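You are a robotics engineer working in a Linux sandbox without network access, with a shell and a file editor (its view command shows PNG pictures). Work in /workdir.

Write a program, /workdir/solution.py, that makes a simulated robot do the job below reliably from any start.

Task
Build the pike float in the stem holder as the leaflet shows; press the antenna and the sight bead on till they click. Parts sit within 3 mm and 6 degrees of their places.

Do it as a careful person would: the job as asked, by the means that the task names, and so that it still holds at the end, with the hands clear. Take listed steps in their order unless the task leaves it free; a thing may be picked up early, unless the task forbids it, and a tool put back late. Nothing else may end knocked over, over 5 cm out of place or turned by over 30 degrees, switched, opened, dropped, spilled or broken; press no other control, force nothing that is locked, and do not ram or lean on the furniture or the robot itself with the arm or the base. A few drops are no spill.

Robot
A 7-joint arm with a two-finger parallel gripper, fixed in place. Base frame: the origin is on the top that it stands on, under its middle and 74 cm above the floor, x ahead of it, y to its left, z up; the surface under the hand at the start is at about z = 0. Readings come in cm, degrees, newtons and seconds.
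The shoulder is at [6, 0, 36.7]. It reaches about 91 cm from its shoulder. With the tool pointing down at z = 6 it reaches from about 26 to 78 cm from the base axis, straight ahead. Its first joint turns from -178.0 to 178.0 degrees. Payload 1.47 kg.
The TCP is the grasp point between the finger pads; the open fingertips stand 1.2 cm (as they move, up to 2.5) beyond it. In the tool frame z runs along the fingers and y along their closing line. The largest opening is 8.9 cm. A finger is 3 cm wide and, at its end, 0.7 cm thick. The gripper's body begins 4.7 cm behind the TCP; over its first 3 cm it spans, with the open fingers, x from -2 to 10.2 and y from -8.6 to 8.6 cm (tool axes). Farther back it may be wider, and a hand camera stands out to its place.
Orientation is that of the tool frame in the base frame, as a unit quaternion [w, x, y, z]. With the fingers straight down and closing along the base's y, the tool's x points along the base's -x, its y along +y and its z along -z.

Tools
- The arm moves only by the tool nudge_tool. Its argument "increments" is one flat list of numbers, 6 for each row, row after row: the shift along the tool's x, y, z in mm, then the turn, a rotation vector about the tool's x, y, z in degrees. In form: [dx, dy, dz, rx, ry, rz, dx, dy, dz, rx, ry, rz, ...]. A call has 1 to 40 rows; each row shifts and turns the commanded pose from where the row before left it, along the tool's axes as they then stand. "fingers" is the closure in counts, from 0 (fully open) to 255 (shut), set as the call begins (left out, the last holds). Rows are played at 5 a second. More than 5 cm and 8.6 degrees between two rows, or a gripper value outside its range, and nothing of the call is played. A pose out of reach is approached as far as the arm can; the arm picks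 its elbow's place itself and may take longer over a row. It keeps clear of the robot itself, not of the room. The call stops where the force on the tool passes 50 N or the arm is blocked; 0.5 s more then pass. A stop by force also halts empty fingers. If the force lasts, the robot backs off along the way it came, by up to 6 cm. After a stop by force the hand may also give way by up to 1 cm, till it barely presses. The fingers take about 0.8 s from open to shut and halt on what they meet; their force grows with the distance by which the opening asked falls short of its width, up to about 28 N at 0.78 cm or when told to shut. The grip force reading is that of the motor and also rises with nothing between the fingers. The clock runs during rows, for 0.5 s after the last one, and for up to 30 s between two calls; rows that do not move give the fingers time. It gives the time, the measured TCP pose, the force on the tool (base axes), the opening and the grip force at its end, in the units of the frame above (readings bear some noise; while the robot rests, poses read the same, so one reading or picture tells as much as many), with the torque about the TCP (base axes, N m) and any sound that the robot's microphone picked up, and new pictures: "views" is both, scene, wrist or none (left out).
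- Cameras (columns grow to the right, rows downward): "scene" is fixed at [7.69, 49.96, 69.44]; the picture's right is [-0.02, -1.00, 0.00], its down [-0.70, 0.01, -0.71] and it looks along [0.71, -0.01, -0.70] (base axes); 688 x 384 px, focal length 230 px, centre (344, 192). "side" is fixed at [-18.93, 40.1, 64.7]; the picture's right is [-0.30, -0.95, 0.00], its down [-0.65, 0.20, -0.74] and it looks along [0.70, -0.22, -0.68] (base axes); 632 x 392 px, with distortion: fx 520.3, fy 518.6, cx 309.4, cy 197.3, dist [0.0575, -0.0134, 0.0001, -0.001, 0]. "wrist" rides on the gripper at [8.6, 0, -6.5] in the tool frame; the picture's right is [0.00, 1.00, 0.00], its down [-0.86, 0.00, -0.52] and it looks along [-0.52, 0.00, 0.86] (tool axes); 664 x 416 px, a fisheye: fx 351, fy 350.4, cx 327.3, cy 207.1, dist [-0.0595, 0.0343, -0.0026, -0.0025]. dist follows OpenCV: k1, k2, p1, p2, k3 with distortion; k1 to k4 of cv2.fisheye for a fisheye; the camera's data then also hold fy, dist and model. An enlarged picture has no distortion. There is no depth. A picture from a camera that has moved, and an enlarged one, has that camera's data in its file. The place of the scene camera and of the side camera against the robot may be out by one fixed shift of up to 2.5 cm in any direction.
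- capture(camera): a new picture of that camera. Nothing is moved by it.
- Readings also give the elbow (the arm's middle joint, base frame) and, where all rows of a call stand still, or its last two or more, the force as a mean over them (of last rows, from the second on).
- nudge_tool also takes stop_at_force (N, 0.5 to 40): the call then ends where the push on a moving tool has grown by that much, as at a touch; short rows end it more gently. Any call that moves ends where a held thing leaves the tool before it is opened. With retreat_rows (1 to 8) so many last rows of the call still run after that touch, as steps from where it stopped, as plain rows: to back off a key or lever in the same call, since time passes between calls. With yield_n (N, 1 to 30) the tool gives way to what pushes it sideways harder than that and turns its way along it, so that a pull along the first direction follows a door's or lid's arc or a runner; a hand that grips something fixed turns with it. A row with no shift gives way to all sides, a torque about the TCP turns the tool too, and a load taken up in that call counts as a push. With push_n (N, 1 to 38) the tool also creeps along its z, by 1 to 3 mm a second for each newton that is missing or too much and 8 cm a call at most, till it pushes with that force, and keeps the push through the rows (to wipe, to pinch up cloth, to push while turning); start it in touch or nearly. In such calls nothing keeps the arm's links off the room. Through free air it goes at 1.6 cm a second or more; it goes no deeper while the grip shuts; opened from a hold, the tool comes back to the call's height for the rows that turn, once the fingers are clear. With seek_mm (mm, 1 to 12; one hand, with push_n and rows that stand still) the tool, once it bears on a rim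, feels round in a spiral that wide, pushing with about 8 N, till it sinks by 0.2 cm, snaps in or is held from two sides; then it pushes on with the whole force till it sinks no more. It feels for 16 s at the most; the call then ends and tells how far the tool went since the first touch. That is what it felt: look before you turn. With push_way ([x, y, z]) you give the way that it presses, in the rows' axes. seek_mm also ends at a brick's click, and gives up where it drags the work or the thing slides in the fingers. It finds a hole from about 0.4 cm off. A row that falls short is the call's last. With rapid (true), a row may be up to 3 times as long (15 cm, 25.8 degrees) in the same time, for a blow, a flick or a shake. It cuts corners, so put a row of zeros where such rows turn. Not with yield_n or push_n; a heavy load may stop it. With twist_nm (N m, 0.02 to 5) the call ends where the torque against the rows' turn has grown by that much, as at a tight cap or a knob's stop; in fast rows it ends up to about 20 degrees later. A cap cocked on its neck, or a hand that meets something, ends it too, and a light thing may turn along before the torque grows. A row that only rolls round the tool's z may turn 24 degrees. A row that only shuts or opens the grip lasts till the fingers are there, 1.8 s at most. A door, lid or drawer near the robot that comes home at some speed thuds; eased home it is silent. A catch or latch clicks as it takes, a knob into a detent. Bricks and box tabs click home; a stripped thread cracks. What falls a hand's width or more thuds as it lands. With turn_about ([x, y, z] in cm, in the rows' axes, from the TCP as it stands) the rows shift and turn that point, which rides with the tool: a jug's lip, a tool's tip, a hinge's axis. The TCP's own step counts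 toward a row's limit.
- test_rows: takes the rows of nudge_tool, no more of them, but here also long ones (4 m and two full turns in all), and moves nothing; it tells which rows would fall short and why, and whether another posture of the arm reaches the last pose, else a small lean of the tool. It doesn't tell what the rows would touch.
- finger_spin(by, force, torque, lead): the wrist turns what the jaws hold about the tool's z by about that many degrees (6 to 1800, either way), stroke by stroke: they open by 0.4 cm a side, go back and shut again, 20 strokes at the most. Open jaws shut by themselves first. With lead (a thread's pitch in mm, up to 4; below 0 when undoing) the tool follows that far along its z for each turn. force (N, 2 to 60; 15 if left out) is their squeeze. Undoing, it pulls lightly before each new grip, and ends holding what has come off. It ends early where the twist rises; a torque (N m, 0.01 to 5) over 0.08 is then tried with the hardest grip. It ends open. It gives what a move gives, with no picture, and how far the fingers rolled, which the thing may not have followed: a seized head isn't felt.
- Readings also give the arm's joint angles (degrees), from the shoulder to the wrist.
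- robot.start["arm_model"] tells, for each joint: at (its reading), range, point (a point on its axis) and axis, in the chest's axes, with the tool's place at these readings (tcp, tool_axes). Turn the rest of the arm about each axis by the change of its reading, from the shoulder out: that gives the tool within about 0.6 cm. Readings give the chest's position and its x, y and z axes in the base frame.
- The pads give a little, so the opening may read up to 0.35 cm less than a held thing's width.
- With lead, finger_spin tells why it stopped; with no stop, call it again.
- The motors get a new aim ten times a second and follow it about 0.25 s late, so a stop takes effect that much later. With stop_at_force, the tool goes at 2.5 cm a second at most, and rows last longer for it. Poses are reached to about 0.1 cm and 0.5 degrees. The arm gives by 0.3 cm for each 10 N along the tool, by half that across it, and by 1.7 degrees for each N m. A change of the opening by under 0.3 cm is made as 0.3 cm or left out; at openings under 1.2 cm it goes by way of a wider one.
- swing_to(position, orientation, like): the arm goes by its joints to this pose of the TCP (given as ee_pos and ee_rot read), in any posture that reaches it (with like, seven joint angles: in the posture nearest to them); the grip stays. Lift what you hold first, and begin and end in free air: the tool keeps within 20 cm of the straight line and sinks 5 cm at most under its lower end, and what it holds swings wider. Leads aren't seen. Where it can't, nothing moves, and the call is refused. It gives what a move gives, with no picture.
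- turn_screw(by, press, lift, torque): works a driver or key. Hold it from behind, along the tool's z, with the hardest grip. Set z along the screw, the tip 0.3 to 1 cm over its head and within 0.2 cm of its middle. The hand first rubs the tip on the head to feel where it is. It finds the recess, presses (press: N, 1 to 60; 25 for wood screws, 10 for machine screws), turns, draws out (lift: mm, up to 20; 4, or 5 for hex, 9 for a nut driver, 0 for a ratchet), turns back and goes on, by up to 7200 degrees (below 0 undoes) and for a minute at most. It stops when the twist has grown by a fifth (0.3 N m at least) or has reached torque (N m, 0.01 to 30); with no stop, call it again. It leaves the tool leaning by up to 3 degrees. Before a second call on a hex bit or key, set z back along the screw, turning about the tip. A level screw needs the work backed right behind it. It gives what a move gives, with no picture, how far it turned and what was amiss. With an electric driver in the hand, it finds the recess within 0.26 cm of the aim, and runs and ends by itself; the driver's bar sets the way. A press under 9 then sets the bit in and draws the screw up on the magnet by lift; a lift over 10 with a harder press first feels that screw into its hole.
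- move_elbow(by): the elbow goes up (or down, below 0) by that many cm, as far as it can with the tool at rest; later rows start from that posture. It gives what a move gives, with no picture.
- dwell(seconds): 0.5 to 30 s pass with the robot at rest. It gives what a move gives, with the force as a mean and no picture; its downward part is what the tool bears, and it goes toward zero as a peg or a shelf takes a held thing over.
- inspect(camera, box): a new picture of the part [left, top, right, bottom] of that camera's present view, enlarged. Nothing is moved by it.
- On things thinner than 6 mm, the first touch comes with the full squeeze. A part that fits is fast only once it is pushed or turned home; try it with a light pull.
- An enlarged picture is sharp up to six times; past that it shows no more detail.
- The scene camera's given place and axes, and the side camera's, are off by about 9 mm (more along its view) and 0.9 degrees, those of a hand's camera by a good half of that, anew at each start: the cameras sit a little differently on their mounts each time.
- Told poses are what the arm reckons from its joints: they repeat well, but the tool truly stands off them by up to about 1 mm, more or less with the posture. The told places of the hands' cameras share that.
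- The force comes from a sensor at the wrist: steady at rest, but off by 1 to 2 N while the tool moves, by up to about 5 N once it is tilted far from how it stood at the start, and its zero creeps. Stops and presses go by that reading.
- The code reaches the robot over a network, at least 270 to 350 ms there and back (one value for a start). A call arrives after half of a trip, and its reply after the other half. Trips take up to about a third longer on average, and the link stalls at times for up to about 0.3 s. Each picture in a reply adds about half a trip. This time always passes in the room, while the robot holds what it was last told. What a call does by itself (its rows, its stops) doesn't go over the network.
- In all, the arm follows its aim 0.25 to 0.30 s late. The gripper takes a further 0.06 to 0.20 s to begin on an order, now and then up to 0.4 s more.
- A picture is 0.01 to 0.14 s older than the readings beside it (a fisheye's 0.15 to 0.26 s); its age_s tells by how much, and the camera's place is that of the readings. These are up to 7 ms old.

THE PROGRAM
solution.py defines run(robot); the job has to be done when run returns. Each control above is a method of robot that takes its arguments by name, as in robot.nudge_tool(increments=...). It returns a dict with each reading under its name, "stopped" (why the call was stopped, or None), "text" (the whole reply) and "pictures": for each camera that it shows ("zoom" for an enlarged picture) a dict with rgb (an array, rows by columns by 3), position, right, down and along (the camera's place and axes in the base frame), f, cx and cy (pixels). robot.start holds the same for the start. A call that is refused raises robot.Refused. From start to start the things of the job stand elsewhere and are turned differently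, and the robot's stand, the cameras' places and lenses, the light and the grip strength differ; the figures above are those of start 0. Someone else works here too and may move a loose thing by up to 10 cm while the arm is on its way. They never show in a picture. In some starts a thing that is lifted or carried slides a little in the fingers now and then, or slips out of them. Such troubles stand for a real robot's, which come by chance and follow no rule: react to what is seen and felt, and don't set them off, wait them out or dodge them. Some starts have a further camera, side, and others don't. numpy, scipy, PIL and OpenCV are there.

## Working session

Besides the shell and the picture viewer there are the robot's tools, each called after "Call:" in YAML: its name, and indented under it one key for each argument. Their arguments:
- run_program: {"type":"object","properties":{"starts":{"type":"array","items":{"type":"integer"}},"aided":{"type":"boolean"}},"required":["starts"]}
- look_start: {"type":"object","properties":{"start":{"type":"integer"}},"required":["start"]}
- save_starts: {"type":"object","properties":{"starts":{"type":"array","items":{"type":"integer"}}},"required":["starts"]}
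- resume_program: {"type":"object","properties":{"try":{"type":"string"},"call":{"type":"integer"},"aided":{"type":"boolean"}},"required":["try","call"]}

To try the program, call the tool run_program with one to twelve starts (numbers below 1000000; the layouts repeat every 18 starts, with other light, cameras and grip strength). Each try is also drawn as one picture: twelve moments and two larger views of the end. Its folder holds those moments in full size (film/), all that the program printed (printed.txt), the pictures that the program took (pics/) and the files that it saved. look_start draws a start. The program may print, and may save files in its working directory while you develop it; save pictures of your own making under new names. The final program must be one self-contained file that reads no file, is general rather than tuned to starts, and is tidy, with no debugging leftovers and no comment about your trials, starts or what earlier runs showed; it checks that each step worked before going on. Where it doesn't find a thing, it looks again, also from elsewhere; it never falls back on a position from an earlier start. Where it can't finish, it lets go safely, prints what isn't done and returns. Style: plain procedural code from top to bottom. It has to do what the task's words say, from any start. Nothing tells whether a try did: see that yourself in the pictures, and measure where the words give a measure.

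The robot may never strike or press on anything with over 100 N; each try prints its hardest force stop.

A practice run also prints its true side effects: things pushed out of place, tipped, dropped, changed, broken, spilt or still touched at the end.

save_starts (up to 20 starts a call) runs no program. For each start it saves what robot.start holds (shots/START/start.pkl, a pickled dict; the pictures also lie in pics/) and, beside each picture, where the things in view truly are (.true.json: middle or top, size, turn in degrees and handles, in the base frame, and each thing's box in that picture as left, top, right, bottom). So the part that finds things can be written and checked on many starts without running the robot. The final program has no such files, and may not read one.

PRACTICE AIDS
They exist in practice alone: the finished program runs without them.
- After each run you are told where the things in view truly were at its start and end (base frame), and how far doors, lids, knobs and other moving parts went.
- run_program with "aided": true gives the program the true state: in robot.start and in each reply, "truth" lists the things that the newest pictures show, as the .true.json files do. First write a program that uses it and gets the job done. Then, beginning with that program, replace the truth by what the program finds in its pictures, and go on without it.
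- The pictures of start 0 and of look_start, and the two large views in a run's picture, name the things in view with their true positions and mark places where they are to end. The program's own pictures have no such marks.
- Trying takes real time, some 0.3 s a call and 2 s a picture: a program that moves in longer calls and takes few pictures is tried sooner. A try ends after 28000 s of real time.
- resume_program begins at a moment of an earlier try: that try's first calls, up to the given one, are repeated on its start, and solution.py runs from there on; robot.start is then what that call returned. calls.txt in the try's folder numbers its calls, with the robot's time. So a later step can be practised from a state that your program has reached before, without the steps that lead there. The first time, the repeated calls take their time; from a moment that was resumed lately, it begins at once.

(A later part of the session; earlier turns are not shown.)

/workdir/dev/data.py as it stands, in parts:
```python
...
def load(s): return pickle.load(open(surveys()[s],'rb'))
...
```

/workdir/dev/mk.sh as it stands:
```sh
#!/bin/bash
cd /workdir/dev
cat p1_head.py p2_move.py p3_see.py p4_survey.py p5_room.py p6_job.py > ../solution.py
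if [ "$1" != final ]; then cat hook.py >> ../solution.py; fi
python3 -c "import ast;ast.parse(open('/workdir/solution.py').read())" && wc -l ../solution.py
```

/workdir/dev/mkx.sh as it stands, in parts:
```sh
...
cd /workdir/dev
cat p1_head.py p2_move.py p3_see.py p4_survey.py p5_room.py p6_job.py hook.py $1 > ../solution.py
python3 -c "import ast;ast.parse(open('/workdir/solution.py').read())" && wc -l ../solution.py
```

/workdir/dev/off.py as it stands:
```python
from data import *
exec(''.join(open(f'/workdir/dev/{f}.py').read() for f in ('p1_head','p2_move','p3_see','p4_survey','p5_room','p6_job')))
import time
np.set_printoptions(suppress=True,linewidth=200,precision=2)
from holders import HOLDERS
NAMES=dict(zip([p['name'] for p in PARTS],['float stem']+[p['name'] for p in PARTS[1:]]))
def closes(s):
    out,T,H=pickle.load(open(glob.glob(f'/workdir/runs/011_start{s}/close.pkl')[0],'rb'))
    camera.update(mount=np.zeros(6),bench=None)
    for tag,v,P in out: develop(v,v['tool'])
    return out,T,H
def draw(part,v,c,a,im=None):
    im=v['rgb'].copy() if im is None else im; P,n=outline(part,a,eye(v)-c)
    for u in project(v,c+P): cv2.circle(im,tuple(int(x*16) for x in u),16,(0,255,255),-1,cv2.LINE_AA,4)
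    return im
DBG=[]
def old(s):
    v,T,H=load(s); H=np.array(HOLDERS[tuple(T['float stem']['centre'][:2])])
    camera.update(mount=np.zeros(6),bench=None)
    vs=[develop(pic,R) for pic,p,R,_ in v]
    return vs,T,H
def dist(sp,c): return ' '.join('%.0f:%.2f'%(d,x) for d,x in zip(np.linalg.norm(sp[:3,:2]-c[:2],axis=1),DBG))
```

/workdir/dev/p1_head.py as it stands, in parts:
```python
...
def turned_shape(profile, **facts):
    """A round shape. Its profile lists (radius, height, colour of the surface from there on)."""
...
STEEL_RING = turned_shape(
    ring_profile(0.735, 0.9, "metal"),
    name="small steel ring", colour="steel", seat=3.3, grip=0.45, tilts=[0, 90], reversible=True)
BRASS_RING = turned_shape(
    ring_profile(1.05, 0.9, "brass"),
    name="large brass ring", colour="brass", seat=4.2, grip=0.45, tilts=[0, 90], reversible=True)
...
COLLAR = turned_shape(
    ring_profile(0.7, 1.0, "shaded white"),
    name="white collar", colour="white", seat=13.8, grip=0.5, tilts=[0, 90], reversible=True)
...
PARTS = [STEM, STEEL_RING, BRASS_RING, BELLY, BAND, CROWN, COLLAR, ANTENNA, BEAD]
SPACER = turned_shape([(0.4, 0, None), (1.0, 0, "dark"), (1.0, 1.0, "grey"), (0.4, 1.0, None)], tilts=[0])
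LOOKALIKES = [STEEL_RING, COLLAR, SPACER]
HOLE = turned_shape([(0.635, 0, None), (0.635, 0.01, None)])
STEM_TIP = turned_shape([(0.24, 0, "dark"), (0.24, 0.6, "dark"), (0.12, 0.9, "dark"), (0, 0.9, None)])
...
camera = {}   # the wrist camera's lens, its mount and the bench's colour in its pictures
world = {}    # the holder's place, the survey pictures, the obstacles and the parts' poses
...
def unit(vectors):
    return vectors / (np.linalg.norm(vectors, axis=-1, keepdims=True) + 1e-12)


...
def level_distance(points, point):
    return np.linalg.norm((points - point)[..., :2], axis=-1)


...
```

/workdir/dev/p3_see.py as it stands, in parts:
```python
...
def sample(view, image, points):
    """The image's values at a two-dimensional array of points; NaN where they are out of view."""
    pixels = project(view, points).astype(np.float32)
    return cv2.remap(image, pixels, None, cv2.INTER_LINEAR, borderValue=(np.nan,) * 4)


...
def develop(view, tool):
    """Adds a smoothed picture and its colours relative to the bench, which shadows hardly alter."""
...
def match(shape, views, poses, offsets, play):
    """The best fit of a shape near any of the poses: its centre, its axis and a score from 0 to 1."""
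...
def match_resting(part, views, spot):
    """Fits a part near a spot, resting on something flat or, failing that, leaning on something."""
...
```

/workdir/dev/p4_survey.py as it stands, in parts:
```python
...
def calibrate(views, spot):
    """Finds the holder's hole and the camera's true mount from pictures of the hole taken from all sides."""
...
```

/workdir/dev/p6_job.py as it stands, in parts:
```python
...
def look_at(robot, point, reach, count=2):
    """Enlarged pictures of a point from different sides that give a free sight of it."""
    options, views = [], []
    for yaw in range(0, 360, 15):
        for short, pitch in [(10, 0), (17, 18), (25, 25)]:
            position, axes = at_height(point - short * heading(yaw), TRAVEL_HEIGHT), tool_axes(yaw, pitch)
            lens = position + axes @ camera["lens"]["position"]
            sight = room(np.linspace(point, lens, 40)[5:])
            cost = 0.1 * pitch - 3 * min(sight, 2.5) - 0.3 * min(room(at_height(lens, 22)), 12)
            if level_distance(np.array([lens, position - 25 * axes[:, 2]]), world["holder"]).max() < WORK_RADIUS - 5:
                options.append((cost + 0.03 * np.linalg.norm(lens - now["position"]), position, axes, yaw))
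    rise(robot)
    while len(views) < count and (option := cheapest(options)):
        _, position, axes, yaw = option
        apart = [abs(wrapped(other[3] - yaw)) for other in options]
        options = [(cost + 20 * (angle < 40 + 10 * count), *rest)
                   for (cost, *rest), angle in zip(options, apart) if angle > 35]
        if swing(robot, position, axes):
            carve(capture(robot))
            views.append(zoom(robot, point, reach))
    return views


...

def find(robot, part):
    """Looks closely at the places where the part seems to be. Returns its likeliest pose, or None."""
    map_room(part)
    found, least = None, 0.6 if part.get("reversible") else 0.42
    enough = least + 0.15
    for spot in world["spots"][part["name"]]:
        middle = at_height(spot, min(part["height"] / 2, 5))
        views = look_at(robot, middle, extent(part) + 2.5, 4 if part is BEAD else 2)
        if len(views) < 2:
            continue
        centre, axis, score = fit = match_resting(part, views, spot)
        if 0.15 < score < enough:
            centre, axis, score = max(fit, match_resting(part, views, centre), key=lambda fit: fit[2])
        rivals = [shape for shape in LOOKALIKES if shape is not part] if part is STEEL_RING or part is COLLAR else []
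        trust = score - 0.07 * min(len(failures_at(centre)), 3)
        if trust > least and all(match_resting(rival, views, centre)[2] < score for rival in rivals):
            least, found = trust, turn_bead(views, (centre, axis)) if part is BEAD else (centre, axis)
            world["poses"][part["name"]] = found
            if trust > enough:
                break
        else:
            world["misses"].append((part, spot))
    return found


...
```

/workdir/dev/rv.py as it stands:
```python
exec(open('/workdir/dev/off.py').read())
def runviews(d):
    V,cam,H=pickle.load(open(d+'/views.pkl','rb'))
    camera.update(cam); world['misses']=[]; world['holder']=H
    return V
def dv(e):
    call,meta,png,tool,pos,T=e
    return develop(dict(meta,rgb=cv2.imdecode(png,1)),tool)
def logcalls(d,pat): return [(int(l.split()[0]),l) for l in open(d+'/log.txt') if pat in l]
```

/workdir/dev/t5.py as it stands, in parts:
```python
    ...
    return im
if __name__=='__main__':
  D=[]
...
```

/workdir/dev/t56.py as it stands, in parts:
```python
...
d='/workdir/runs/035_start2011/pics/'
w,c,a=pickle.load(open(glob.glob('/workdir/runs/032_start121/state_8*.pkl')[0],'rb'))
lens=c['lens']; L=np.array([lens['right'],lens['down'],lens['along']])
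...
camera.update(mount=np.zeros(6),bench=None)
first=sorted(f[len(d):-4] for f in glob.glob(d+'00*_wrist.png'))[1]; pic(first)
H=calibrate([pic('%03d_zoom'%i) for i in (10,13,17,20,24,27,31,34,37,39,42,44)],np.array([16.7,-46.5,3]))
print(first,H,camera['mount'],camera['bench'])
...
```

View /workdir/dev/a.png

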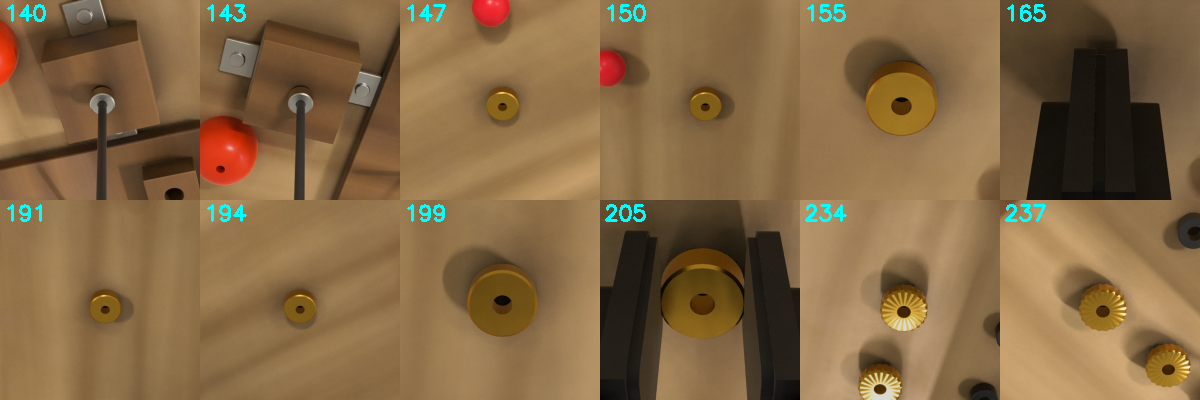

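```bash
cd /workdir/dev && python3 - <<'E'
import json
j=json.load(open('/workdir/shots/2011/pics/000_scene.true.json'))
j=j if isinstance(j,list) else j.get('things',j)
for t in j:
    if 'nut' in t['name'] or 'brass' in t['name']: print({k:v for k,v in t.items() if k!='box'})
E
cat > t58.py <<'E'
exec(open('rv.py').read())
import json
d='/workdir/runs/038_start2017/pics/'
w,c,a=pickle.load(open(glob.glob('/workdir/runs/032_start121/state_8*.pkl')[0],'rb'))
lens=c['lens']; L=np.array([lens['right'],lens['down'],lens['along']])
def pic(name):
    j=json.load(open(d+name+'.json')); v={k:(np.array(x) if isinstance(x,list) else x) for k,x in j.items()}
    v['rgb']=cv2.imread(d+name+'.png')[...,::-1].copy()
    tool=Rotation.from_matrix(np.array([v['right'],v['down'],v['along']]).T@L).as_matrix()
    return develop(v,tool)
camera.update(mount=np.zeros(6),bench=None)
first=sorted(f[len(d):-4] for f in glob.glob(d+'00*_wrist.png'))[1]; pic(first)
z=sorted(int(f[len(d):f.index('_zoom')]) for f in glob.glob(d+'*_zoom.png'))
H=calibrate([pic('%03d_zoom'%i) for i in z[:12]],np.array([16.7,-46.5,3])); world['holder']=H
print(H,[i for i in z if 230<i<330])
def aim(v,h):
    r=unit((v['rgb'].shape[1]/2-v['cx'])/v['f']*v['right']+(v['rgb'].shape[0]/2-v['cy'])/v['f']*v['down']+v['along']); return v['position']+r*(h-v['position'][2])/r[2]
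if __name__=='__main__':
  for pair in [(147,150),(191,194),(234,237)]+[(i,k) for i,k in zip(z,z[1:]) if 237<i<420 and k-i<6]:
    vs=[pic('%03d_zoom'%i) for i in pair]; s=aim(vs[0],0.45)
    if np.linalg.norm(s-aim(vs[1],0.45))<1.5: print(pair,s,match_resting(BRASS_RING,vs,s))
E
python3 t58.py
```

```text
{'name': 'large brass ring', 'centre': [14.2, -55.1, 0.5], 'size': [2.1, 2.0, 0.9], 'yaw': -98.0, 'tilt': 0, 'foot_top_z': [0.0, 0.9]}
{'name': 'thumb nut', 'centre': [20.7, -24.8, 0.8], 'size': [3.1, 3.1, 1.5], 'yaw': -90.0, 'tilt': 0, 'foot_top_z': [0.0, 1.5]}
{'name': 'thumb nut', 'centre': [20.7, -18.5, 0.8], 'size': [3.1, 3.1, 1.5], 'yaw': -90.0, 'tilt': 0, 'foot_top_z': [0.0, 1.5]}
[ 16.66 -46.34   3.  ] [234, 237, 241, 245, 251, 278, 282, 287, 291, 294, 298, 318, 322, 327]
(147, 150) [ 26.43 -64.02   0.45] (array([ 27.09, -63.99,   0.47]), array([ 0., -0.,  1.]), np.float64(0.9759784382776855))
(191, 194) [ 19.18 -69.86   0.45] (array([ 19.73, -70.66,   0.45]), array([0., 0., 1.]), np.float64(0.9595128691759797))
(234, 237) [ 21.24 -25.11   0.45] (array([ 20.41, -24.99,   1.05]), array([-0.76,  0.65,  0.  ]), np.float64(0.5458504103687423))
(241, 245) [ 20.88 -19.2    0.45] (array([ 20.49, -18.52,   0.45]), array([-0.,  0.,  1.]), np.float64(0.7437187349431911))
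(278, 282) [ 21.24 -18.99   0.45] (array([ 20.59, -18.79,   1.07]), array([ 0.99,  0.11, -0.07]), np.float64(0.5811626893212585))
(287, 291) [ 20.18 -24.68   0.45] (array([ 20.9 , -24.31,   1.09]), array([-0.53,  0.84,  0.13]), np.float64(0.46202286203762455))
(318, 322) [ 21.27 -18.76   0.45] (array([ 20.59, -18.8 ,   1.07]), array([ 0.99,  0.12, -0.06]), np.float64(0.5224531128115424))
(327, 331) [ 20.22 -24.53   0.45] (array([ 20.21, -24.  ,   1.1 ]), array([-0.53,  0.83, -0.19]), np.float64(0.4646537333226554))
(358, 361) [  4.16 -29.33   0.45] (array([  3.88, -29.19,   2.04]), array([ 1., -0., -0.]), np.float64(0.00020331893936377597))
(365, 369) [ 20.35 -18.97   0.45] (array([ 20.67, -19.22,   1.37]), array([-0.16,  0.99, -0.  ]), np.float64(0.495306603870887))
(372, 375) [ 21.18 -24.17   0.45] (array([ 20.41, -25.38,   1.31]), array([ 0.25,  0.97, -0.06]), np.float64(0.6680078756482165))
(407, 410) [ 21.2  -25.03   0.45] (array([ 19.98, -24.62,   1.08]), array([-0.94,  0.33, -0.1 ]), np.float64(0.528557058179119))
(414, 419) [ 20.14 -18.95   0.45] (array([ 20.77, -19.06,   1.21]), array([-0.86,  0.52, -0.04]), np.float64(0.4764526481058476))
```

```bash
cd /workdir/dev && cat > t59.py <<'E'
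__name__='x'
exec(open('t58.py').read())
shapes={'r%.2f h%.1f'%(r,h):turned_shape([(0.4,0,None),(r,0,'brass'),(r,h,'brass'),(0.4,h,None)],tilts=[0]) for r,h in [(1.5,1.5),(1.45,1.5),(1.5,1.0)]}
print(list(shapes))
for pair in [(147,150),(191,194),(234,237),(241,245),(278,282),(287,291),(318,322),(365,369),(372,375),(407,410),(414,419)]:
    vs=[pic('%03d_zoom'%i) for i in pair]; s=aim(vs[0],0.45); f=match_resting(BRASS_RING,vs,s)
    print(pair,'%.2f'%f[2],['%.2f'%match_resting(sh,vs,f[0])[2] for sh in shapes.values()])
E
python3 t59.py; python3 - <<'E'
import glob,re,numpy as np
S=[]
for d in sorted(glob.glob('/workdir/runs/0[23]*')):
    try: L=open(d+'/log.txt').read().split('\n')
    except: continue
    for i,l in enumerate(L):
        if '< find  ([' in l:
            m=re.search(r'< match large brass ring \(\[(.*?)\], \[(.*?)\], ([\d.]+)\) TRUE \[(.*?)\] tilt (\d+)',L[i-1])
            if m: S.append((float(m[3]),int(m[5]),round(float(np.linalg.norm(np.array(m[1].split(),float)-np.array(m[4].split(','),float))),1)))
print(len(S),sorted(S)[:14])
E
```

```text
[ 16.66 -46.34   3.  ] [234, 237, 241, 245, 251, 278, 282, 287, 291, 294, 298, 318, 322, 327]
['r1.50 h1.5', 'r1.45 h1.5', 'r1.50 h1.0']
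(147, 150) 0.98 ['0.03', '0.15', '-0.09']
(191, 194) 0.96 ['0.11', '0.13', '-0.09']
(234, 237) 0.55 ['0.56', '0.58', '0.63']
(241, 245) 0.74 ['0.56', '0.58', '0.63']
(278, 282) 0.58 ['0.51', '0.53', '0.57']
(287, 291) 0.46 ['0.69', '0.71', '0.79']
(318, 322) 0.52 ['0.53', '0.54', '0.56']
(365, 369) 0.50 ['0.47', '0.45', '0.53']
(372, 375) 0.67 ['0.64', '0.63', '0.72']
(407, 410) 0.53 ['0.55', '0.59', '0.63']
(414, 419) 0.48 ['0.46', '0.45', '0.59']
59 [(0.82, 90, 0.1), (0.9, 90, 0.1), (0.91, 0, 0.2), (0.91, 90, 0.1), (0.92, 0, 0.2), (0.92, 90, 0.1), (0.93, 0, 0.1), (0.94, 0, 0.1), (0.94, 0, 0.1), (0.94, 0, 0.1), (0.94, 0, 0.1), (0.94, 0, 0.1), (0.94, 0, 0.1), (0.94, 0, 0.1)]
```

```bash
cd /workdir/dev && python3 - <<'E'
s=open('t59.py').read()
a=s.index('shapes='); b=s.index('print(list')
s=s[:a]+'''shapes={'%.2f %.1f %s'%(r,z,p):turned_shape([(0.4,0,None),(0.8,0,None),(0.8,z,None),(r,z,p),(r,1.5,p),(0.4,1.5,None)],tilts=[0]) for r,z,p in [(1.48,0.6,'brass'),(1.48,0.6,None),(1.48,0.8,None),(1.52,0.7,None),(1.48,0.7,'brass or white or mirror')]}
'''+s[b:]
open('t59.py','w').write(s)
E
python3 t59.py
```

```text
[ 16.66 -46.34   3.  ] [234, 237, 241, 245, 251, 278, 282, 287, 291, 294, 298, 318, 322, 327]
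['1.48 0.6 brass', '1.48 0.6 None', '1.48 0.8 None', '1.52 0.7 None', '1.48 0.7 brass or white or mirror']
(147, 150) 0.98 ['0.19', '0.37', '0.39', '0.37', '0.38']
(191, 194) 0.96 ['0.17', '0.37', '0.38', '0.37', '0.36']
(234, 237) 0.55 ['0.61', '0.82', '0.82', '0.82', '0.72']
(241, 245) 0.74 ['0.62', '0.84', '0.82', '0.84', '0.73']
(278, 282) 0.58 ['0.56', '0.84', '0.83', '0.84', '0.70']
(287, 291) 0.46 ['0.70', '0.74', '0.71', '0.74', '0.73']
(318, 322) 0.52 ['0.57', '0.83', '0.84', '0.84', '0.71']
(365, 369) 0.50 ['0.50', '0.84', '0.80', '0.83', '0.75']
(372, 375) 0.67 ['0.70', '0.83', '0.82', '0.86', '0.79']
(407, 410) 0.53 ['0.60', '0.81', '0.81', '0.82', '0.71']
(414, 419) 0.48 ['0.50', '0.84', '0.78', '0.84', '0.73']
```

```bash
cd /workdir/dev && python3 - <<'E'
def rep(f,*pairs):
    s=open(f).read()
    for a,b in pairs:
        assert s.count(a)==1,(f,a)
        s=s.replace(a,b)
    open(f,'w').write(s)
rep('p1_head.py',('''LOOKALIKES = [STEEL_RING, COLLAR, SPACER]
''','''THUMB_NUT = turned_shape(
    [(r, z, None) for r, z in [(0.4, 0), (0.8, 0), (0.8, 0.7), (1.52, 0.7), (1.52, 1.5), (0.4, 1.5)]], tilts=[0])
LOOKALIKES = {STEEL_RING["name"]: [COLLAR, SPACER], COLLAR["name"]: [STEEL_RING, SPACER],
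              BRASS_RING["name"]: [THUMB_NUT]}
'''))
rep('p6_job.py',('''        rivals = [shape for shape in LOOKALIKES if shape is not part] if part is STEEL_RING or part is COLLAR else []
''',''),
('''all(match_resting(rival, views, centre)[2] < score for rival in rivals):''','''not mistaken(part, views, centre, score):'''),
('''def find(robot, part):
''','''def mistaken(part, views, centre, score):
    """Whether another thing that looks like the part fits this place better."""
    fits = (match_resting(shape, views, centre) for shape in LOOKALIKES.get(part["name"], []))
    return any(merit > score and level_distance(place, centre) < 1.2 for place, _, merit in fits)


def find(robot, part):
'''))
E
cat > t60.py <<'E'
import os; os.environ['OMP_NUM_THREADS']='1'
exec(open('rv.py').read())
import sys,multiprocessing as mp
cv2.setNumThreads(1)
BY={p['name']:p for p in PARTS}
def job(d):
    out=[]; V=runviews(d); world.pop('board',None)
    L=open(d+'/log.txt').read().split('\n')
    for i,l in enumerate(L):
        m=re.match(r'\s*(\d+)\s+[\d.]+\s+< find  \(\[(.*?)\], .*TRUE \[(.*?)\]',l)
        if not m: continue
        name=next(re.search(r'> find +(.*)',x)[1].strip() for x in L[i::-1] if '> find ' in x)
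        if name not in LOOKALIKES: continue
        C=np.array(m[2].split(),float)
        vs=[e for e in V if e[0]<=int(m[1]) and e[1].get('model')!='fisheye'][-2:]; vs=[dv(e) for e in vs]
        if not all(np.isfinite(sample(v,v['tint'],C[None,None])).all() for v in vs): continue
        c,a,s=match_resting(BY[name],vs,C)
        r=max(match_resting(sh,vs,c)[2] for sh in LOOKALIKES[name])
        out.append((name,round(s-r,2),bool(mistaken(BY[name],vs,c,s)),d[14:],int(m[1])))
    return out
ds=sum([sorted(glob.glob('/workdir/runs/%s*'%a)) for a in sys.argv[1].split(',')],[])
with mp.Pool(2) as p: R=sum(p.map(job,ds),[])
for n in LOOKALIKES:
    r=sorted(x[1:] for x in R if x[0]==n); print(n,len(r),'rejected',sum(x[1] for x in r),[(float(x[0]),x[2]) for x in r[:4]])
E
timeout 570 python3 t60.py 026,027,030,031,032; cat > t61.py <<'E'
__name__='x'
exec(open('t58.py').read())
for pair in [(147,150),(191,194),(234,237),(241,245),(278,282),(287,291),(318,322),(365,369),(372,375),(407,410),(414,419)]:
    vs=[pic('%03d_zoom'%i) for i in pair]; f=match_resting(BRASS_RING,vs,aim(vs[0],0.45)); print(pair[0],mistaken(BRASS_RING,vs,f[0],f[2]),end='; ')
E
python3 t61.py | tail -1
```

```text
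small steel ring 30 rejected 0 [(0.23, '032_start121'), (0.24, '026_start35'), (0.24, '030_start109'), (0.24, '031_start118')]
white collar 27 rejected 0 [(0.28, '030_start108'), (0.3, '030_start113'), (0.31, '026_start34'), (0.33, '030_start109')]
large brass ring 35 rejected 0 [(0.47, '032_start124'), (0.52, '026_start34'), (0.54, '031_start135'), (0.55, '030_start108')]
147 False; 191 False; 234 True; 241 True; 278 True; 287 True; 318 True; 365 True; 372 True; 407 True; 414 True; 
```

```bash
cd /workdir/dev && ./mk.sh final && awk 'length>120' ../solution.py | wc -l && cp ../solution.py bak7/solution_final_v3.py && grep -c "_log\|pickle\|open(" ../solution.py
```

```text
1278 ../solution.py
0
0
```

Call:
run_program:
  starts: [3000,3001,3002,3003,3004,3005]
  aided: false

```text
start 3000: the program ran to its end; ended at 1170 s after 547 calls; force stops 0; side effects: none; picture: runs/039_start3000/film.png
truly, at the start (base frame, cm): float stem middle [40.9, -5.0, 8.6], turned -46.0 degrees; small steel ring middle [60.8, 1.4, 0.5], turned 153.0 degrees; large brass ring middle [62.1, -27.9, 0.5], turned -141.0 degrees; balsa belly middle [44.3, -14.4, 1.8], turned 133.0 degrees; black band middle [65.7, -36.5, 0.5], turned 14.0 degrees; orange crown middle [60.5, -7.5, 1.5], turned 117.0 degrees; white collar middle [54.4, -25.0, 0.5], turned 36.0 degrees; lime antenna middle [52.5, 6.1, 3.8], turned -46.0 degrees; red sight bead middle [43.2, -17.9, 1.0], turned 22.0 degrees; steel spacer middle [33.7, -0.9, 0.5], turned -45.0 degrees; thumb nut middle [39.2, 4.2, 0.8], turned -45.0 degrees; peg board middle [46.9, 0.7, 1.7], turned -46.0 degrees; steel spacer middle [29.8, 3.0, 0.5], turned -45.0 degrees; thumb nut middle [34.8, 8.6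, 0.8], turned -45.0 degrees
truly, at the end (base frame, cm): float stem middle [51.8, -14.0, 8.2], turned -57.0 degrees; small steel ring middle [51.7, -14.0, 3.7], turned -65.0 degrees; large brass ring middle [51.8, -14.0, 4.6], turned -113.0 degrees; balsa belly middle [51.8, -13.9, 7.5], turned -95.0 degrees; black band middle [51.8, -13.9, 10.3], turned 26.0 degrees; orange crown middle [51.8, -13.9, 12.3], turned 86.0 degrees; white collar middle [51.8, -13.9, 14.3], turned 17.0 degrees; lime antenna middle [51.8, -14.0, 17.7], turned 44.0 degrees; red sight bead middle [51.8, -14.0, 20.7], turned 166.0 degrees; peg board middle [46.9, 0.7, 1.7], turned -46.0 degrees; pike float leaflet middle [73.9, 8.2, 13.3], turned -45.0 degrees; thumb nut middle [39.2, 4.2, 0.8], turned -45.0 degrees; steel spacer middle [33.7, -0.9, 0.5], turned -45.0 degrees; thumb nut middle [34.8, 8.6, 0.8], turned -45.0 degrees; steel spacer middle [29.8, 3.0, 0.5], turned -45.0 degrees

start 3001: the program ran to its end; ended at 1055 s after 521 calls; force stops 0; side effects: none; picture: runs/039_start3001/film.png
truly, at the start (base frame, cm): float stem middle [10.4, -33.2, 8.6], turned -95.0 degrees; small steel ring middle [28.3, -69.6, 0.5], turned 17.0 degrees; large brass ring middle [14.2, -55.1, 0.5], turned -98.0 degrees; balsa belly middle [19.5, -67.5, 2.4], turned -148.0 degrees; black band middle [10.5, -69.6, 0.5], turned -105.0 degrees; orange crown middle [7.7, -51.8, 1.5], turned -174.0 degrees; white collar middle [14.5, -61.4, 0.5], turned -149.0 degrees; lime antenna middle [26.3, -34.6, 3.8], turned -95.0 degrees; red sight bead middle [26.4, -24.8, 1.0], turned 150.0 degrees; pike float leaflet middle [47.5, -49.3, 13.3], turned -88.0 degrees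; sinker mould leaflet middle [48.1, -4.0, 13.3], turned -90.0 degrees; thumb nut middle [20.7, -24.8, 0.8], turned -90.0 degrees; thumb nut middle [20.7, -18.5, 0.8], turned -90.0 degrees; peg board middle [18.6, -33.9, 1.7], turned -95.0 degrees; mould top middle [28.7, -4.0, 0.8], turned -90.0 degrees; steel spacer middle [13.2, -24.5, 0.5], turned -90.0 degrees
truly, at the end (base frame, cm): float stem middle [16.7, -46.5, 8.2], turned -92.0 degrees; small steel ring middle [16.7, -46.5, 3.7], turned -17.0 degrees; large brass ring middle [16.6, -46.5, 4.6], turned -150.0 degrees; balsa belly middle [16.6, -46.5, 7.5], turned -150.0 degrees; black band middle [16.7, -46.5, 10.3], turned -92.0 degrees; orange crown middle [16.6, -46.5, 12.3], turned -120.0 degrees; white collar middle [16.6, -46.5, 14.3], turned -130.0 degrees; lime antenna middle [16.7, -46.5, 17.7], turned -130.0 degrees; red sight bead middle [16.7, -46.5, 20.7], turned 122.0 degrees; peg board middle [18.5, -33.9, 1.7], turned -95.0 degrees; thumb nut middle [20.7, -24.8, 0.8], turned -90.0 degrees; steel spacer middle [13.2, -24.5, 0.5], turned -90.0 degrees; thumb nut middle [20.7, -18.5, 0.8], turned -90.0 degrees; steel spacer middle [13.2, -19.0, 0.5], turned -90.0 degrees; pike float leaflet middle [47.5, -49.3, 13.3], turned -88.0 degrees; mould top middle [28.7, -4.0, 0.8], turned -90.0 degrees

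start 3002: the program ran to its end; ended at 1121 s after 527 calls; force stops 0; side effects: none; picture: runs/039_start3002/film.png
truly, at the start (base frame, cm): float stem middle [32.0, 22.9, 8.6], turned 0.0 degrees; small steel ring middle [42.7, 32.0, 0.5], turned -21.0 degrees; large brass ring middle [44.4, 11.1, 0.5], turned 172.0 degrees; balsa belly middle [59.9, 31.4, 3.3], turned -109.0 degrees; black band middle [60.8, 31.4, 0.5], turned -16.0 degrees; orange crown middle [56.0, 11.2, 1.5], turned 91.0 degrees; white collar middle [63.1, 12.5, 0.5], turned -28.0 degrees; lime antenna middle [32.1, 38.9, 3.8], turned 0.0 degrees; red sight bead middle [73.4, 34.2, 1.0], turned -169.0 degrees; peg board middle [32.1, 31.2, 1.7], turned 0.0 degrees; thumb nut middle [24.8, 30.7, 0.8], turned 0.0 degrees; steel spacer middle [24.5, 23.2, 0.5], turned 0.0 degrees; thumb nut middle [18.5, 30.7, 0.8], turned 0.0 degrees; steel spacer middle [19.0, 23.2, 0.5], turned 0.0 degrees; pike float leaflet middle [46.5, 58.1, 13.3], turned 0.0 degrees; mould top middle [4.0, 38.7, 0.8], turned 0.0 degrees
truly, at the end (base frame, cm): float stem middle [46.5, 26.7, 8.2], turned -9.0 degrees; small steel ring middle [46.5, 26.6, 3.7], turned -86.0 degrees; large brass ring middle [46.6, 26.7, 4.6], turned 180.0 degrees; balsa belly middle [46.5, 26.7, 7.5], turned -113.0 degrees; black band middle [46.5, 26.7, 10.3], turned -13.0 degrees; orange crown middle [46.5, 26.6, 12.3], turned 107.0 degrees; white collar middle [46.5, 26.6, 14.3], turned -3.0 degrees; lime antenna middle [46.5, 26.7, 17.7], turned -12.0 degrees; red sight bead middle [46.5, 26.7, 20.7], turned 133.0 degrees; peg board middle [32.1, 31.2, 1.7], turned 0.0 degrees; pike float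 leaflet middle [46.5, 58.1, 13.3], turned 0.0 degrees; thumb nut middle [24.8, 30.7, 0.8], turned 0.0 degrees; steel spacer middle [24.5, 23.2, 0.5], turned 0.0 degrees

start 3003: the program ran to its end; ended at 1234 s after 599 calls; force stops 0; side effects: none; picture: runs/039_start3003/film.png
truly, at the start (base frame, cm): float stem middle [22.8, 20.0, 8.6], turned -3.0 degrees; small steel ring middle [27.2, 11.9, 0.5], turned 127.0 degrees; large brass ring middle [44.7, 25.0, 0.5], turned -141.0 degrees; balsa belly middle [20.6, 45.9, 2.4], turned -27.0 degrees; black band middle [57.1, 21.8, 0.5], turned 2.0 degrees; orange crown middle [40.2, 34.7, 1.5], turned -27.0 degrees; white collar middle [36.1, 17.1, 0.5], turned 157.0 degrees; lime antenna middle [23.5, 36.0, 3.8], turned -3.0 degrees; red sight bead middle [60.9, 35.6, 1.0], turned 25.0 degrees; stock red and navy float middle [57.3, -32.6, 30.2], turned 158.0 degrees; blue-lidded stock jar middle [55.7, -35.0, 37.1], turned 180.0 degrees
truly, at the end (base frame, cm): float stem middle [36.5, 26.7, 8.2], turned -9.0 degrees; small steel ring middle [36.6, 26.6, 3.7], turned 149.0 degrees; large brass ring middle [36.5, 26.7, 4.6], turned -155.0 degrees; balsa belly middle [36.5, 26.6, 7.5], turned 30.0 degrees; black band middle [36.5, 26.6, 10.3], turned 20.0 degrees; orange crown middle [36.5, 26.7, 12.3], turned -31.0 degrees; white collar middle [36.5, 26.7, 14.3], turned -103.0 degrees; lime antenna middle [36.5, 26.7, 17.7], turned -19.0 degrees; red sight bead middle [36.5, 26.7, 20.7], turned 50.0 degrees; pike float leaflet middle [47.6, 53.9, 13.3], turned -1.0 degrees; peg board middle [23.2, 28.2, 1.7], turned -3.0 degrees; thumb nut middle [14.8, 30.7, 0.8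], turned 0.0 degrees; steel spacer middle [14.5, 23.2, 0.5], turned 0.0 degrees

start 3004: the program ran to its end; ended at 955 s after 471 calls; force stops 0; side effects: none; picture: runs/039_start3004/film.png
truly, at the start (base frame, cm): float stem middle [38.0, 15.8, 8.6], turned -1.0 degrees; small steel ring middle [61.8, 26.2, 0.5], turned 116.0 degrees; large brass ring middle [46.9, 27.0, 0.5], turned -126.0 degrees; balsa belly middle [53.0, 11.2, 2.4], turned -16.0 degrees; black band middle [69.3, 27.9, 0.5], turned 89.0 degrees; orange crown middle [52.8, 31.0, 1.5], turned 8.0 degrees; white collar middle [34.1, 40.0, 0.5], turned 20.0 degrees; lime antenna middle [38.3, 31.8, 3.8], turned -1.0 degrees; red sight bead middle [69.7, 9.5, 1.0], turned -96.0 degrees; blue-lidded stock jar middle [70.7, -40.0, 37.1], turned 180.0 degrees
truly, at the end (base frame, cm): float stem middle [51.5, 21.7, 8.2], turned 5.0 degrees; small steel ring middle [51.5, 21.7, 3.7], turned 107.0 degrees; large brass ring middle [51.5, 21.7, 4.6], turned -80.0 degrees; balsa belly middle [51.5, 21.7, 7.5], turned -8.0 degrees; black band middle [51.5, 21.7, 10.3], turned 88.0 degrees; orange crown middle [51.5, 21.7, 12.3], turned -45.0 degrees; white collar middle [51.5, 21.7, 14.3], turned 144.0 degrees; lime antenna middle [51.5, 21.7, 17.7], turned 2.0 degrees; red sight bead middle [51.5, 21.7, 20.7], turned -82.0 degrees; peg board middle [38.2, 24.0, 1.7], turned -1.0 degrees; steel spacer middle [29.5, 18.2, 0.5], turned 0.0 degrees; thumb nut middle [29.8, 25.7, 0.8], turned 0.0 degrees; steel spacer middle [24.0, 18.2, 0.5], turned 0.0 degrees; thumb nut middle [23.5, 25.7, 0.8], turned 0.0 degrees; pike float leaflet middle [52.3, 52.9, 13.3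], turned 1.0 degrees

start 3005: the program ran to its end; ended at 1066 s after 508 calls; force stops 0; side effects: none; picture: runs/039_start3005/film.png
truly, at the start (base frame, cm): float stem middle [28.5, 22.1, 8.6], turned 2.0 degrees; small steel ring middle [42.1, 16.8, 0.5], turned -57.0 degrees; large brass ring middle [43.5, 41.4, 0.5], turned 35.0 degrees; balsa belly middle [47.4, 13.9, 2.4], turned 175.0 degrees; black band middle [38.8, 6.3, 0.5], turned -118.0 degrees; orange crown middle [56.3, 18.1, 1.5], turned -82.0 degrees; white collar middle [50.2, 45.5, 0.5], turned -77.0 degrees; lime antenna middle [27.8, 38.1, 3.8], turned 2.0 degrees; red sight bead middle [48.3, 34.8, 1.0], turned 63.0 degrees; thumb nut middle [19.8, 30.7, 0.8], turned 0.0 degrees; thumb nut middle [13.5, 30.7, 0.8], turned 0.0 degrees; peg board middle [28.1, 30.3, 1.7], turned 2.0 degrees; steel spacer middle [19.5, 23.2, 0.5], turned 0.0 degrees; steel spacer middle [14.0, 23.2, 0.5], turned 0.0 degrees; mould top middle [-1.0, 38.7, 0.8], turned 0.0 degrees; sinker mould leaflet middle [-1.0, 58.1, 13.3], turned 0.0 degrees
truly, at the end (base frame, cm): float stem middle [41.5, 26.7, 8.2], turned -9.0 degrees; small steel ring middle [41.5, 26.7, 3.7], turned -23.0 degrees; large brass ring middle [41.5, 26.7, 4.6], turned 77.0 degrees; balsa belly middle [41.5, 26.7, 7.5], turned -166.0 degrees; black band middle [41.6, 26.7, 10.3], turned -96.0 degrees; orange crown middle [41.6, 26.7, 12.3], turned -47.0 degrees; white collar middle [41.5, 26.7, 14.3], turned 150.0 degrees; lime antenna middle [41.5, 26.7, 17.7], turned 21.0 degrees; red sight bead middle [41.5, 26.7, 20.7], turned 141.0 degrees; peg board middle [28.1, 30.3, 1.7], turned 2.0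 degrees; thumb nut middle [19.8, 30.7, 0.8], turned 0.0 degrees; pike float leaflet middle [41.5, 58.1, 13.3], turned 0.0 degrees; steel spacer middle [19.5, 23.2, 0.5], turned 0.0 degrees; thumb nut middle [13.5, 30.7, 0.8], turned 0.0 degrees; steel spacer middle [14.0, 23.2, 0.5], turned 0.0 degrees
```

```bash
cd /workdir && cmp solution.py dev/bak7/solution_final_v3.py && echo same; ls runs | tail -3
```

```text
same
039_start3003
039_start3004
039_start3005
```

Call:
run_program:
  starts: [3006,3007,3008,3009,3010,3011]
  aided: false

```text
start 3006: the program ran to its end; ended at 972 s after 479 calls; force stops 0; side effects: none; picture: runs/040_start3006/film.png
truly, at the start (base frame, cm): float stem middle [24.7, 26.3, 8.6], turned -13.0 degrees; small steel ring middle [49.0, 38.9, 0.5], turned 101.0 degrees; large brass ring middle [55.2, 45.3, 0.5], turned 129.0 degrees; balsa belly middle [26.8, 15.5, 2.4], turned 158.0 degrees; black band middle [49.5, 25.9, 0.5], turned -154.0 degrees; orange crown middle [38.4, 10.9, 1.5], turned 111.0 degrees; white collar middle [35.6, 20.1, 0.5], turned 165.0 degrees; lime antenna middle [28.3, 41.9, 3.8], turned -13.0 degrees; red sight bead middle [40.9, 18.5, 1.0], turned 40.0 degrees; thumb nut middle [14.8, 30.7, 0.8], turned 0.0 degrees; peg board middle [26.6, 34.3, 1.7], turned -13.0 degrees; thumb nut middle [8.5, 30.7, 0.8], turned 0.0 degrees; steel spacer middle [14.5, 23.2, 0.5], turned 0.0 degrees; steel spacer middle [9.0, 23.2, 0.5], turned 0.0 degrees; pike float leaflet middle [36.5, 58.1, 13.3], turned 0.0 degrees; mould top middle [-6.0, 38.7, 0.8], turned 0.0 degrees
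truly, at the end (base frame, cm): float stem middle [36.5, 26.7, 8.2], turned -24.0 degrees; small steel ring middle [36.5, 26.7, 3.7], turned 96.0 degrees; large brass ring middle [36.5, 26.7, 4.6], turned -104.0 degrees; balsa belly middle [36.5, 26.6, 7.5], turned 164.0 degrees; black band middle [36.5, 26.6, 10.3], turned -144.0 degrees; orange crown middle [36.5, 26.6, 12.3], turned 133.0 degrees; white collar middle [36.6, 26.6, 14.3], turned -62.0 degrees; lime antenna middle [36.5, 26.6, 17.7], turned -1.0 degrees; red sight bead middle [36.6, 26.6, 20.7], turned 111.0 degrees; peg board middle [26.6, 34.3, 1.7], turned -13.0 degrees; steel spacer middle [14.5, 23.2, 0.5], turned 0.0 degrees; thumb nut middle [14.8, 30.7, 0.8], turned 0.0 degrees; steel spacer middle [9.0, 23.2, 0.5], turned 0.0 degrees; pike float leaflet middle [36.5, 58.1, 13.3], turned 0.0 degrees

start 3007: the program ran to its end; ended at 1067 s after 542 calls; force stops 0; side effects: none; picture: runs/040_start3007/film.png
truly, at the start (base frame, cm): float stem middle [14.0, -37.3, 8.6], turned -90.0 degrees; small steel ring middle [9.9, -62.4, 0.5], turned 29.0 degrees; large brass ring middle [27.1, -64.1, 0.5], turned -70.0 degrees; balsa belly middle [4.7, -28.6, 2.4], turned -129.0 degrees; black band middle [-0.7, -41.7, 0.5], turned 50.0 degrees; orange crown middle [23.6, -50.1, 1.5], turned -84.0 degrees; white collar middle [2.8, -29.8, 0.5], turned 77.0 degrees; lime antenna middle [30.0, -37.4, 3.8], turned -90.0 degrees; red sight bead middle [21.0, -61.4, 1.0], turned 62.0 degrees; thumb nut middle [20.7, -24.8, 0.8], turned -90.0 degrees; thumb nut middle [20.7, -18.5, 0.8], turned -90.0 degrees; sinker mould leaflet middle [48.1, -4.0, 13.3], turned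 -90.0 degrees; peg board middle [22.2, -37.3, 1.7], turned -90.0 degrees; pike float leaflet middle [47.5, -51.7, 13.3], turned -88.0 degrees; steel spacer middle [13.2, -24.5, 0.5], turned -90.0 degrees; steel spacer middle [13.2, -19.0, 0.5], turned -90.0 degrees
truly, at the end (base frame, cm): float stem middle [16.7, -46.5, 8.2], turned -89.0 degrees; small steel ring middle [16.8, -46.5, 3.7], turned 24.0 degrees; large brass ring middle [16.8, -46.5, 4.6], turned -76.0 degrees; balsa belly middle [16.8, -46.5, 7.5], turned -115.0 degrees; black band middle [16.8, -46.6, 10.3], turned 70.0 degrees; orange crown middle [16.8, -46.6, 12.3], turned -117.0 degrees; white collar middle [16.8, -46.6, 14.3], turned 91.0 degrees; lime antenna middle [16.7, -46.5, 17.7], turned -11.0 degrees; red sight bead middle [16.7, -46.5, 20.7], turned 64.0 degrees; peg board middle [22.3, -37.3, 1.7], turned -90.0 degrees; pike float leaflet middle [47.5, -51.7, 13.3], turned -88.0 degrees; steel spacer middle [13.2, -24.5, 0.5], turned -90.0 degrees; thumb nut middle [20.7, -24.8, 0.8], turned -90.0 degrees

start 3008: the program ran to its end; ended at 931 s after 468 calls; force stops 0; side effects: none; picture: runs/040_start3008/film.png
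truly, at the start (base frame, cm): float stem middle [37.3, 21.6, 8.6], turned -8.0 degrees; small steel ring middle [57.2, 34.7, 0.5], turned 171.0 degrees; large brass ring middle [63.9, 36.8, 0.5], turned 157.0 degrees; balsa belly middle [40.7, 31.9, 3.4], turned 26.0 degrees; black band middle [57.9, 16.8, 0.5], turned 111.0 degrees; orange crown middle [44.3, 9.4, 1.5], turned 20.0 degrees; white collar middle [48.3, 42.5, 0.5], turned -158.0 degrees; lime antenna middle [39.5, 37.4, 3.8], turned -8.0 degrees; red sight bead middle [75.3, 22.3, 1.0], turned 166.0 degrees; peg board middle [38.4, 29.7, 1.7], turned -8.0 degrees; thumb nut middle [29.8, 30.7, 0.8], turned 0.0 degrees; steel spacer middle [29.5, 23.2, 0.5], turned 0.0 degrees; steel spacer middle [24.0, 23.2, 0.5], turned 0.0 degrees; thumb nut middle [23.5, 30.7, 0.8], turned 0.0 degrees; mould top middle [9.0, 38.7, 0.8], turned 0.0 degrees; pike float leaflet middle [54.2, 57.8, 13.3], turned 1.0 degrees
truly, at the end (base frame, cm): float stem middle [51.5, 26.7, 8.2], turned -11.0 degrees; small steel ring middle [51.5, 26.7, 3.7], turned 161.0 degrees; large brass ring middle [51.5, 26.7, 4.6], turned 157.0 degrees; balsa belly middle [51.5, 26.7, 7.5], turned 19.0 degrees; black band middle [51.5, 26.7, 10.3], turned 127.0 degrees; orange crown middle [51.5, 26.7, 12.3], turned 42.0 degrees; white collar middle [51.5, 26.7, 14.3], turned -32.0 degrees; lime antenna middle [51.5, 26.7, 17.7], turned -50.0 degrees; red sight bead middle [51.5, 26.7, 20.7], turned -179.0 degrees; peg board middle [38.4, 29.7, 1.7], turned -8.0 degrees; pike float leaflet middle [54.2, 57.8, 13.3], turned 1.0 degrees; thumb nut middle [29.8, 30.7, 0.8], turned 0.0 degrees; steel spacer middle [29.5, 23.2,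 0.5], turned 0.0 degrees; thumb nut middle [23.5, 30.7, 0.8], turned 0.0 degrees; steel spacer middle [24.0, 23.2, 0.5], turned 0.0 degrees

start 3009: the program ran to its end; ended at 1027 s after 494 calls; force stops 0; side effects: none; picture: runs/040_start3009/film.png
truly, at the start (base frame, cm): float stem middle [44.3, 18.3, 8.6], turned -2.0 degrees; small steel ring middle [65.1, 16.4, 0.5], turned -115.0 degrees; large brass ring middle [73.2, 24.3, 0.5], turned -53.0 degrees; balsa belly middle [38.0, 16.8, 2.4], turned 108.0 degrees; black band middle [74.9, 31.3, 0.5], turned 112.0 degrees; orange crown middle [58.0, 8.6, 1.5], turned 153.0 degrees; white collar middle [62.8, 36.4, 0.5], turned -33.0 degrees; lime antenna middle [44.8, 34.3, 3.8], turned -2.0 degrees; red sight bead middle [56.9, 35.6, 1.0], turned -67.0 degrees; steel spacer middle [32.3, 9.5, 0.5], turned -29.0 degrees; steel spacer middle [29.0, 18.2, 0.5], turned 0.0 degrees; thumb nut middle [34.8, 25.7, 0.8], turned 0.0 degrees; peg board middle [44.6, 26.5, 1.7], turned -2.0 degrees
truly, at the end (base frame, cm): float stem middle [56.5, 21.7, 8.2], turned -5.0 degrees; small steel ring middle [56.5, 21.7, 3.7], turned -137.0 degrees; large brass ring middle [56.6, 21.7, 4.6], turned -76.0 degrees; balsa belly middle [56.5, 21.7, 7.5], turned 32.0 degrees; black band middle [56.5, 21.7, 10.3], turned 129.0 degrees; orange crown middle [56.5, 21.7, 12.3], turned 167.0 degrees; white collar middle [56.5, 21.7, 14.3], turned -17.0 degrees; lime antenna middle [56.5, 21.7, 17.7], turned 3.0 degrees; red sight bead middle [56.5, 21.7, 20.7], turned -74.0 degrees; peg board middle [44.6, 26.5, 1.7], turned -2.0 degrees; thumb nut middle [34.8, 25.7, 0.8], turned 0.0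 degrees; thumb nut middle [28.5, 25.7, 0.8], turned 0.0 degrees; steel spacer middle [29.0, 18.2, 0.5], turned 0.0 degrees; steel spacer middle [32.3, 9.5, 0.5], turned -29.0 degrees; pike float leaflet middle [56.6, 52.9, 13.3], turned 0.0 degrees; mould top middle [14.0, 33.7, 0.8], turned 0.0 degrees

start 3010: the program ran to its end; ended at 1038 s after 481 calls; force stops 0; side effects: none; picture: runs/040_start3010/film.png
truly, at the start (base frame, cm): float stem middle [26.0, 24.9, 8.6], turned -7.0 degrees; small steel ring middle [51.0, 20.4, 0.5], turned -125.0 degrees; large brass ring middle [41.2, 32.4, 0.5], turned -139.0 degrees; balsa belly middle [16.8, 45.0, 2.4], turned -148.0 degrees; black band middle [40.8, 15.1, 0.5], turned 72.0 degrees; orange crown middle [49.9, 28.7, 1.5], turned 103.0 degrees; white collar middle [17.0, 36.2, 0.5], turned 87.0 degrees; lime antenna middle [27.8, 40.8, 3.8], turned -7.0 degrees; red sight bead middle [56.2, 37.6, 1.0], turned -35.0 degrees; peg board middle [27.0, 33.1, 1.7], turned -7.0 degrees; thumb nut middle [14.8, 30.7, 0.8], turned 0.0 degrees; pike float leaflet middle [36.5, 58.1, 13.3], turned 0.0 degrees; steel spacer middle [14.5, 23.2, 0.5], turned 0.0 degrees; thumb nut middle [8.5, 30.7, 0.8], turned 0.0 degrees; steel spacer middle [9.0, 23.2, 0.5], turned 0.0 degrees; mould top middle [-6.0, 38.7, 0.8], turned 0.0 degrees
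truly, at the end (base frame, cm): float stem middle [36.5, 26.7, 8.2], turned -15.0 degrees; small steel ring middle [36.5, 26.7, 3.7], turned -155.0 degrees; large brass ring middle [36.5, 26.7, 4.6], turned -166.0 degrees; balsa belly middle [36.5, 26.7, 7.5], turned -9.0 degrees; black band middle [36.5, 26.7, 10.3], turned 95.0 degrees; orange crown middle [36.5, 26.7, 12.3], turned 114.0 degrees; white collar middle [36.5, 26.7, 14.3], turned 54.0 degrees; lime antenna middle [36.5, 26.7, 17.7], turned 16.0 degrees; red sight bead middle [36.5, 26.7, 20.7], turned -34.0 degrees; peg board middle [27.0, 33.1, 1.7], turned -6.0 degrees; pike float leaflet middle [36.5, 58.1, 13.3], turned 0.0 degrees; steel spacer middle [14.5, 23.2, 0.5], turned 0.0 degrees; thumb nut middle [14.8, 30.7, 0.8], turned 0.0 degrees

start 3011: the program ran to its end; ended at 1479 s after 745 calls; force stops 0; side effects: none; picture: runs/040_start3011/film.png
truly, at the start (base frame, cm): float stem middle [26.4, -36.5, 8.6], turned -77.0 degrees; small steel ring middle [29.8, -72.5, 0.5], turned -105.0 degrees; large brass ring middle [18.1, -35.9, 0.5], turned -117.0 degrees; balsa belly middle [16.8, -47.8, 2.4], turned -53.0 degrees; black band middle [38.1, -63.8, 0.5], turned 150.0 degrees; orange crown middle [40.6, -45.3, 1.5], turned -97.0 degrees; white collar middle [18.2, -20.1, 0.5], turned -85.0 degrees; lime antenna middle [42.0, -32.9, 3.8], turned -77.0 degrees; red sight bead middle [23.9, -55.4, 1.0], turned -37.0 degrees; steel spacer middle [23.2, -24.5, 0.5], turned -90.0 degrees; steel spacer middle [23.2, -19.0, 0.5], turned -90.0 degrees; thumb nut middle [30.7, -24.8, 0.8], turned -90.0 degrees; peg board middle [34.5, -34.6, 1.7], turned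 -77.0 degrees; thumb nut middle [30.7, -18.5, 0.8], turned -90.0 degrees
truly, at the end (base frame, cm): float stem middle [26.7, -46.5, 8.2], turned -13.0 degrees; small steel ring middle [26.7, -46.5, 3.7], turned -137.0 degrees; large brass ring middle [26.7, -46.5, 4.6], turned -109.0 degrees; balsa belly middle [26.7, -46.5, 7.5], turned -30.0 degrees; black band middle [26.7, -46.5, 10.3], turned 143.0 degrees; orange crown middle [26.7, -46.5, 12.3], turned -104.0 degrees; white collar middle [26.7, -46.6, 14.3], turned -100.0 degrees; lime antenna middle [26.7, -46.5, 17.7], turned -75.0 degrees; red sight bead middle [26.7, -46.5, 20.7], turned 43.0 degrees; peg board middle [34.5, -34.6, 1.7], turned -77.0 degrees; pike float leaflet middle [58.1, -46.5, 13.3], turned -90.0 degrees; thumb nut middle [30.7, -24.8, 0.8], turned -90.0 degrees; steel spacer middle [23.2, -24.5, 0.5], turned -90.0 degrees; thumb nut middle [30.7, -18.5, 0.8], turned -90.0 degrees; steel spacer middle [23.2, -19.0, 0.5], turned -90.0 degrees
```

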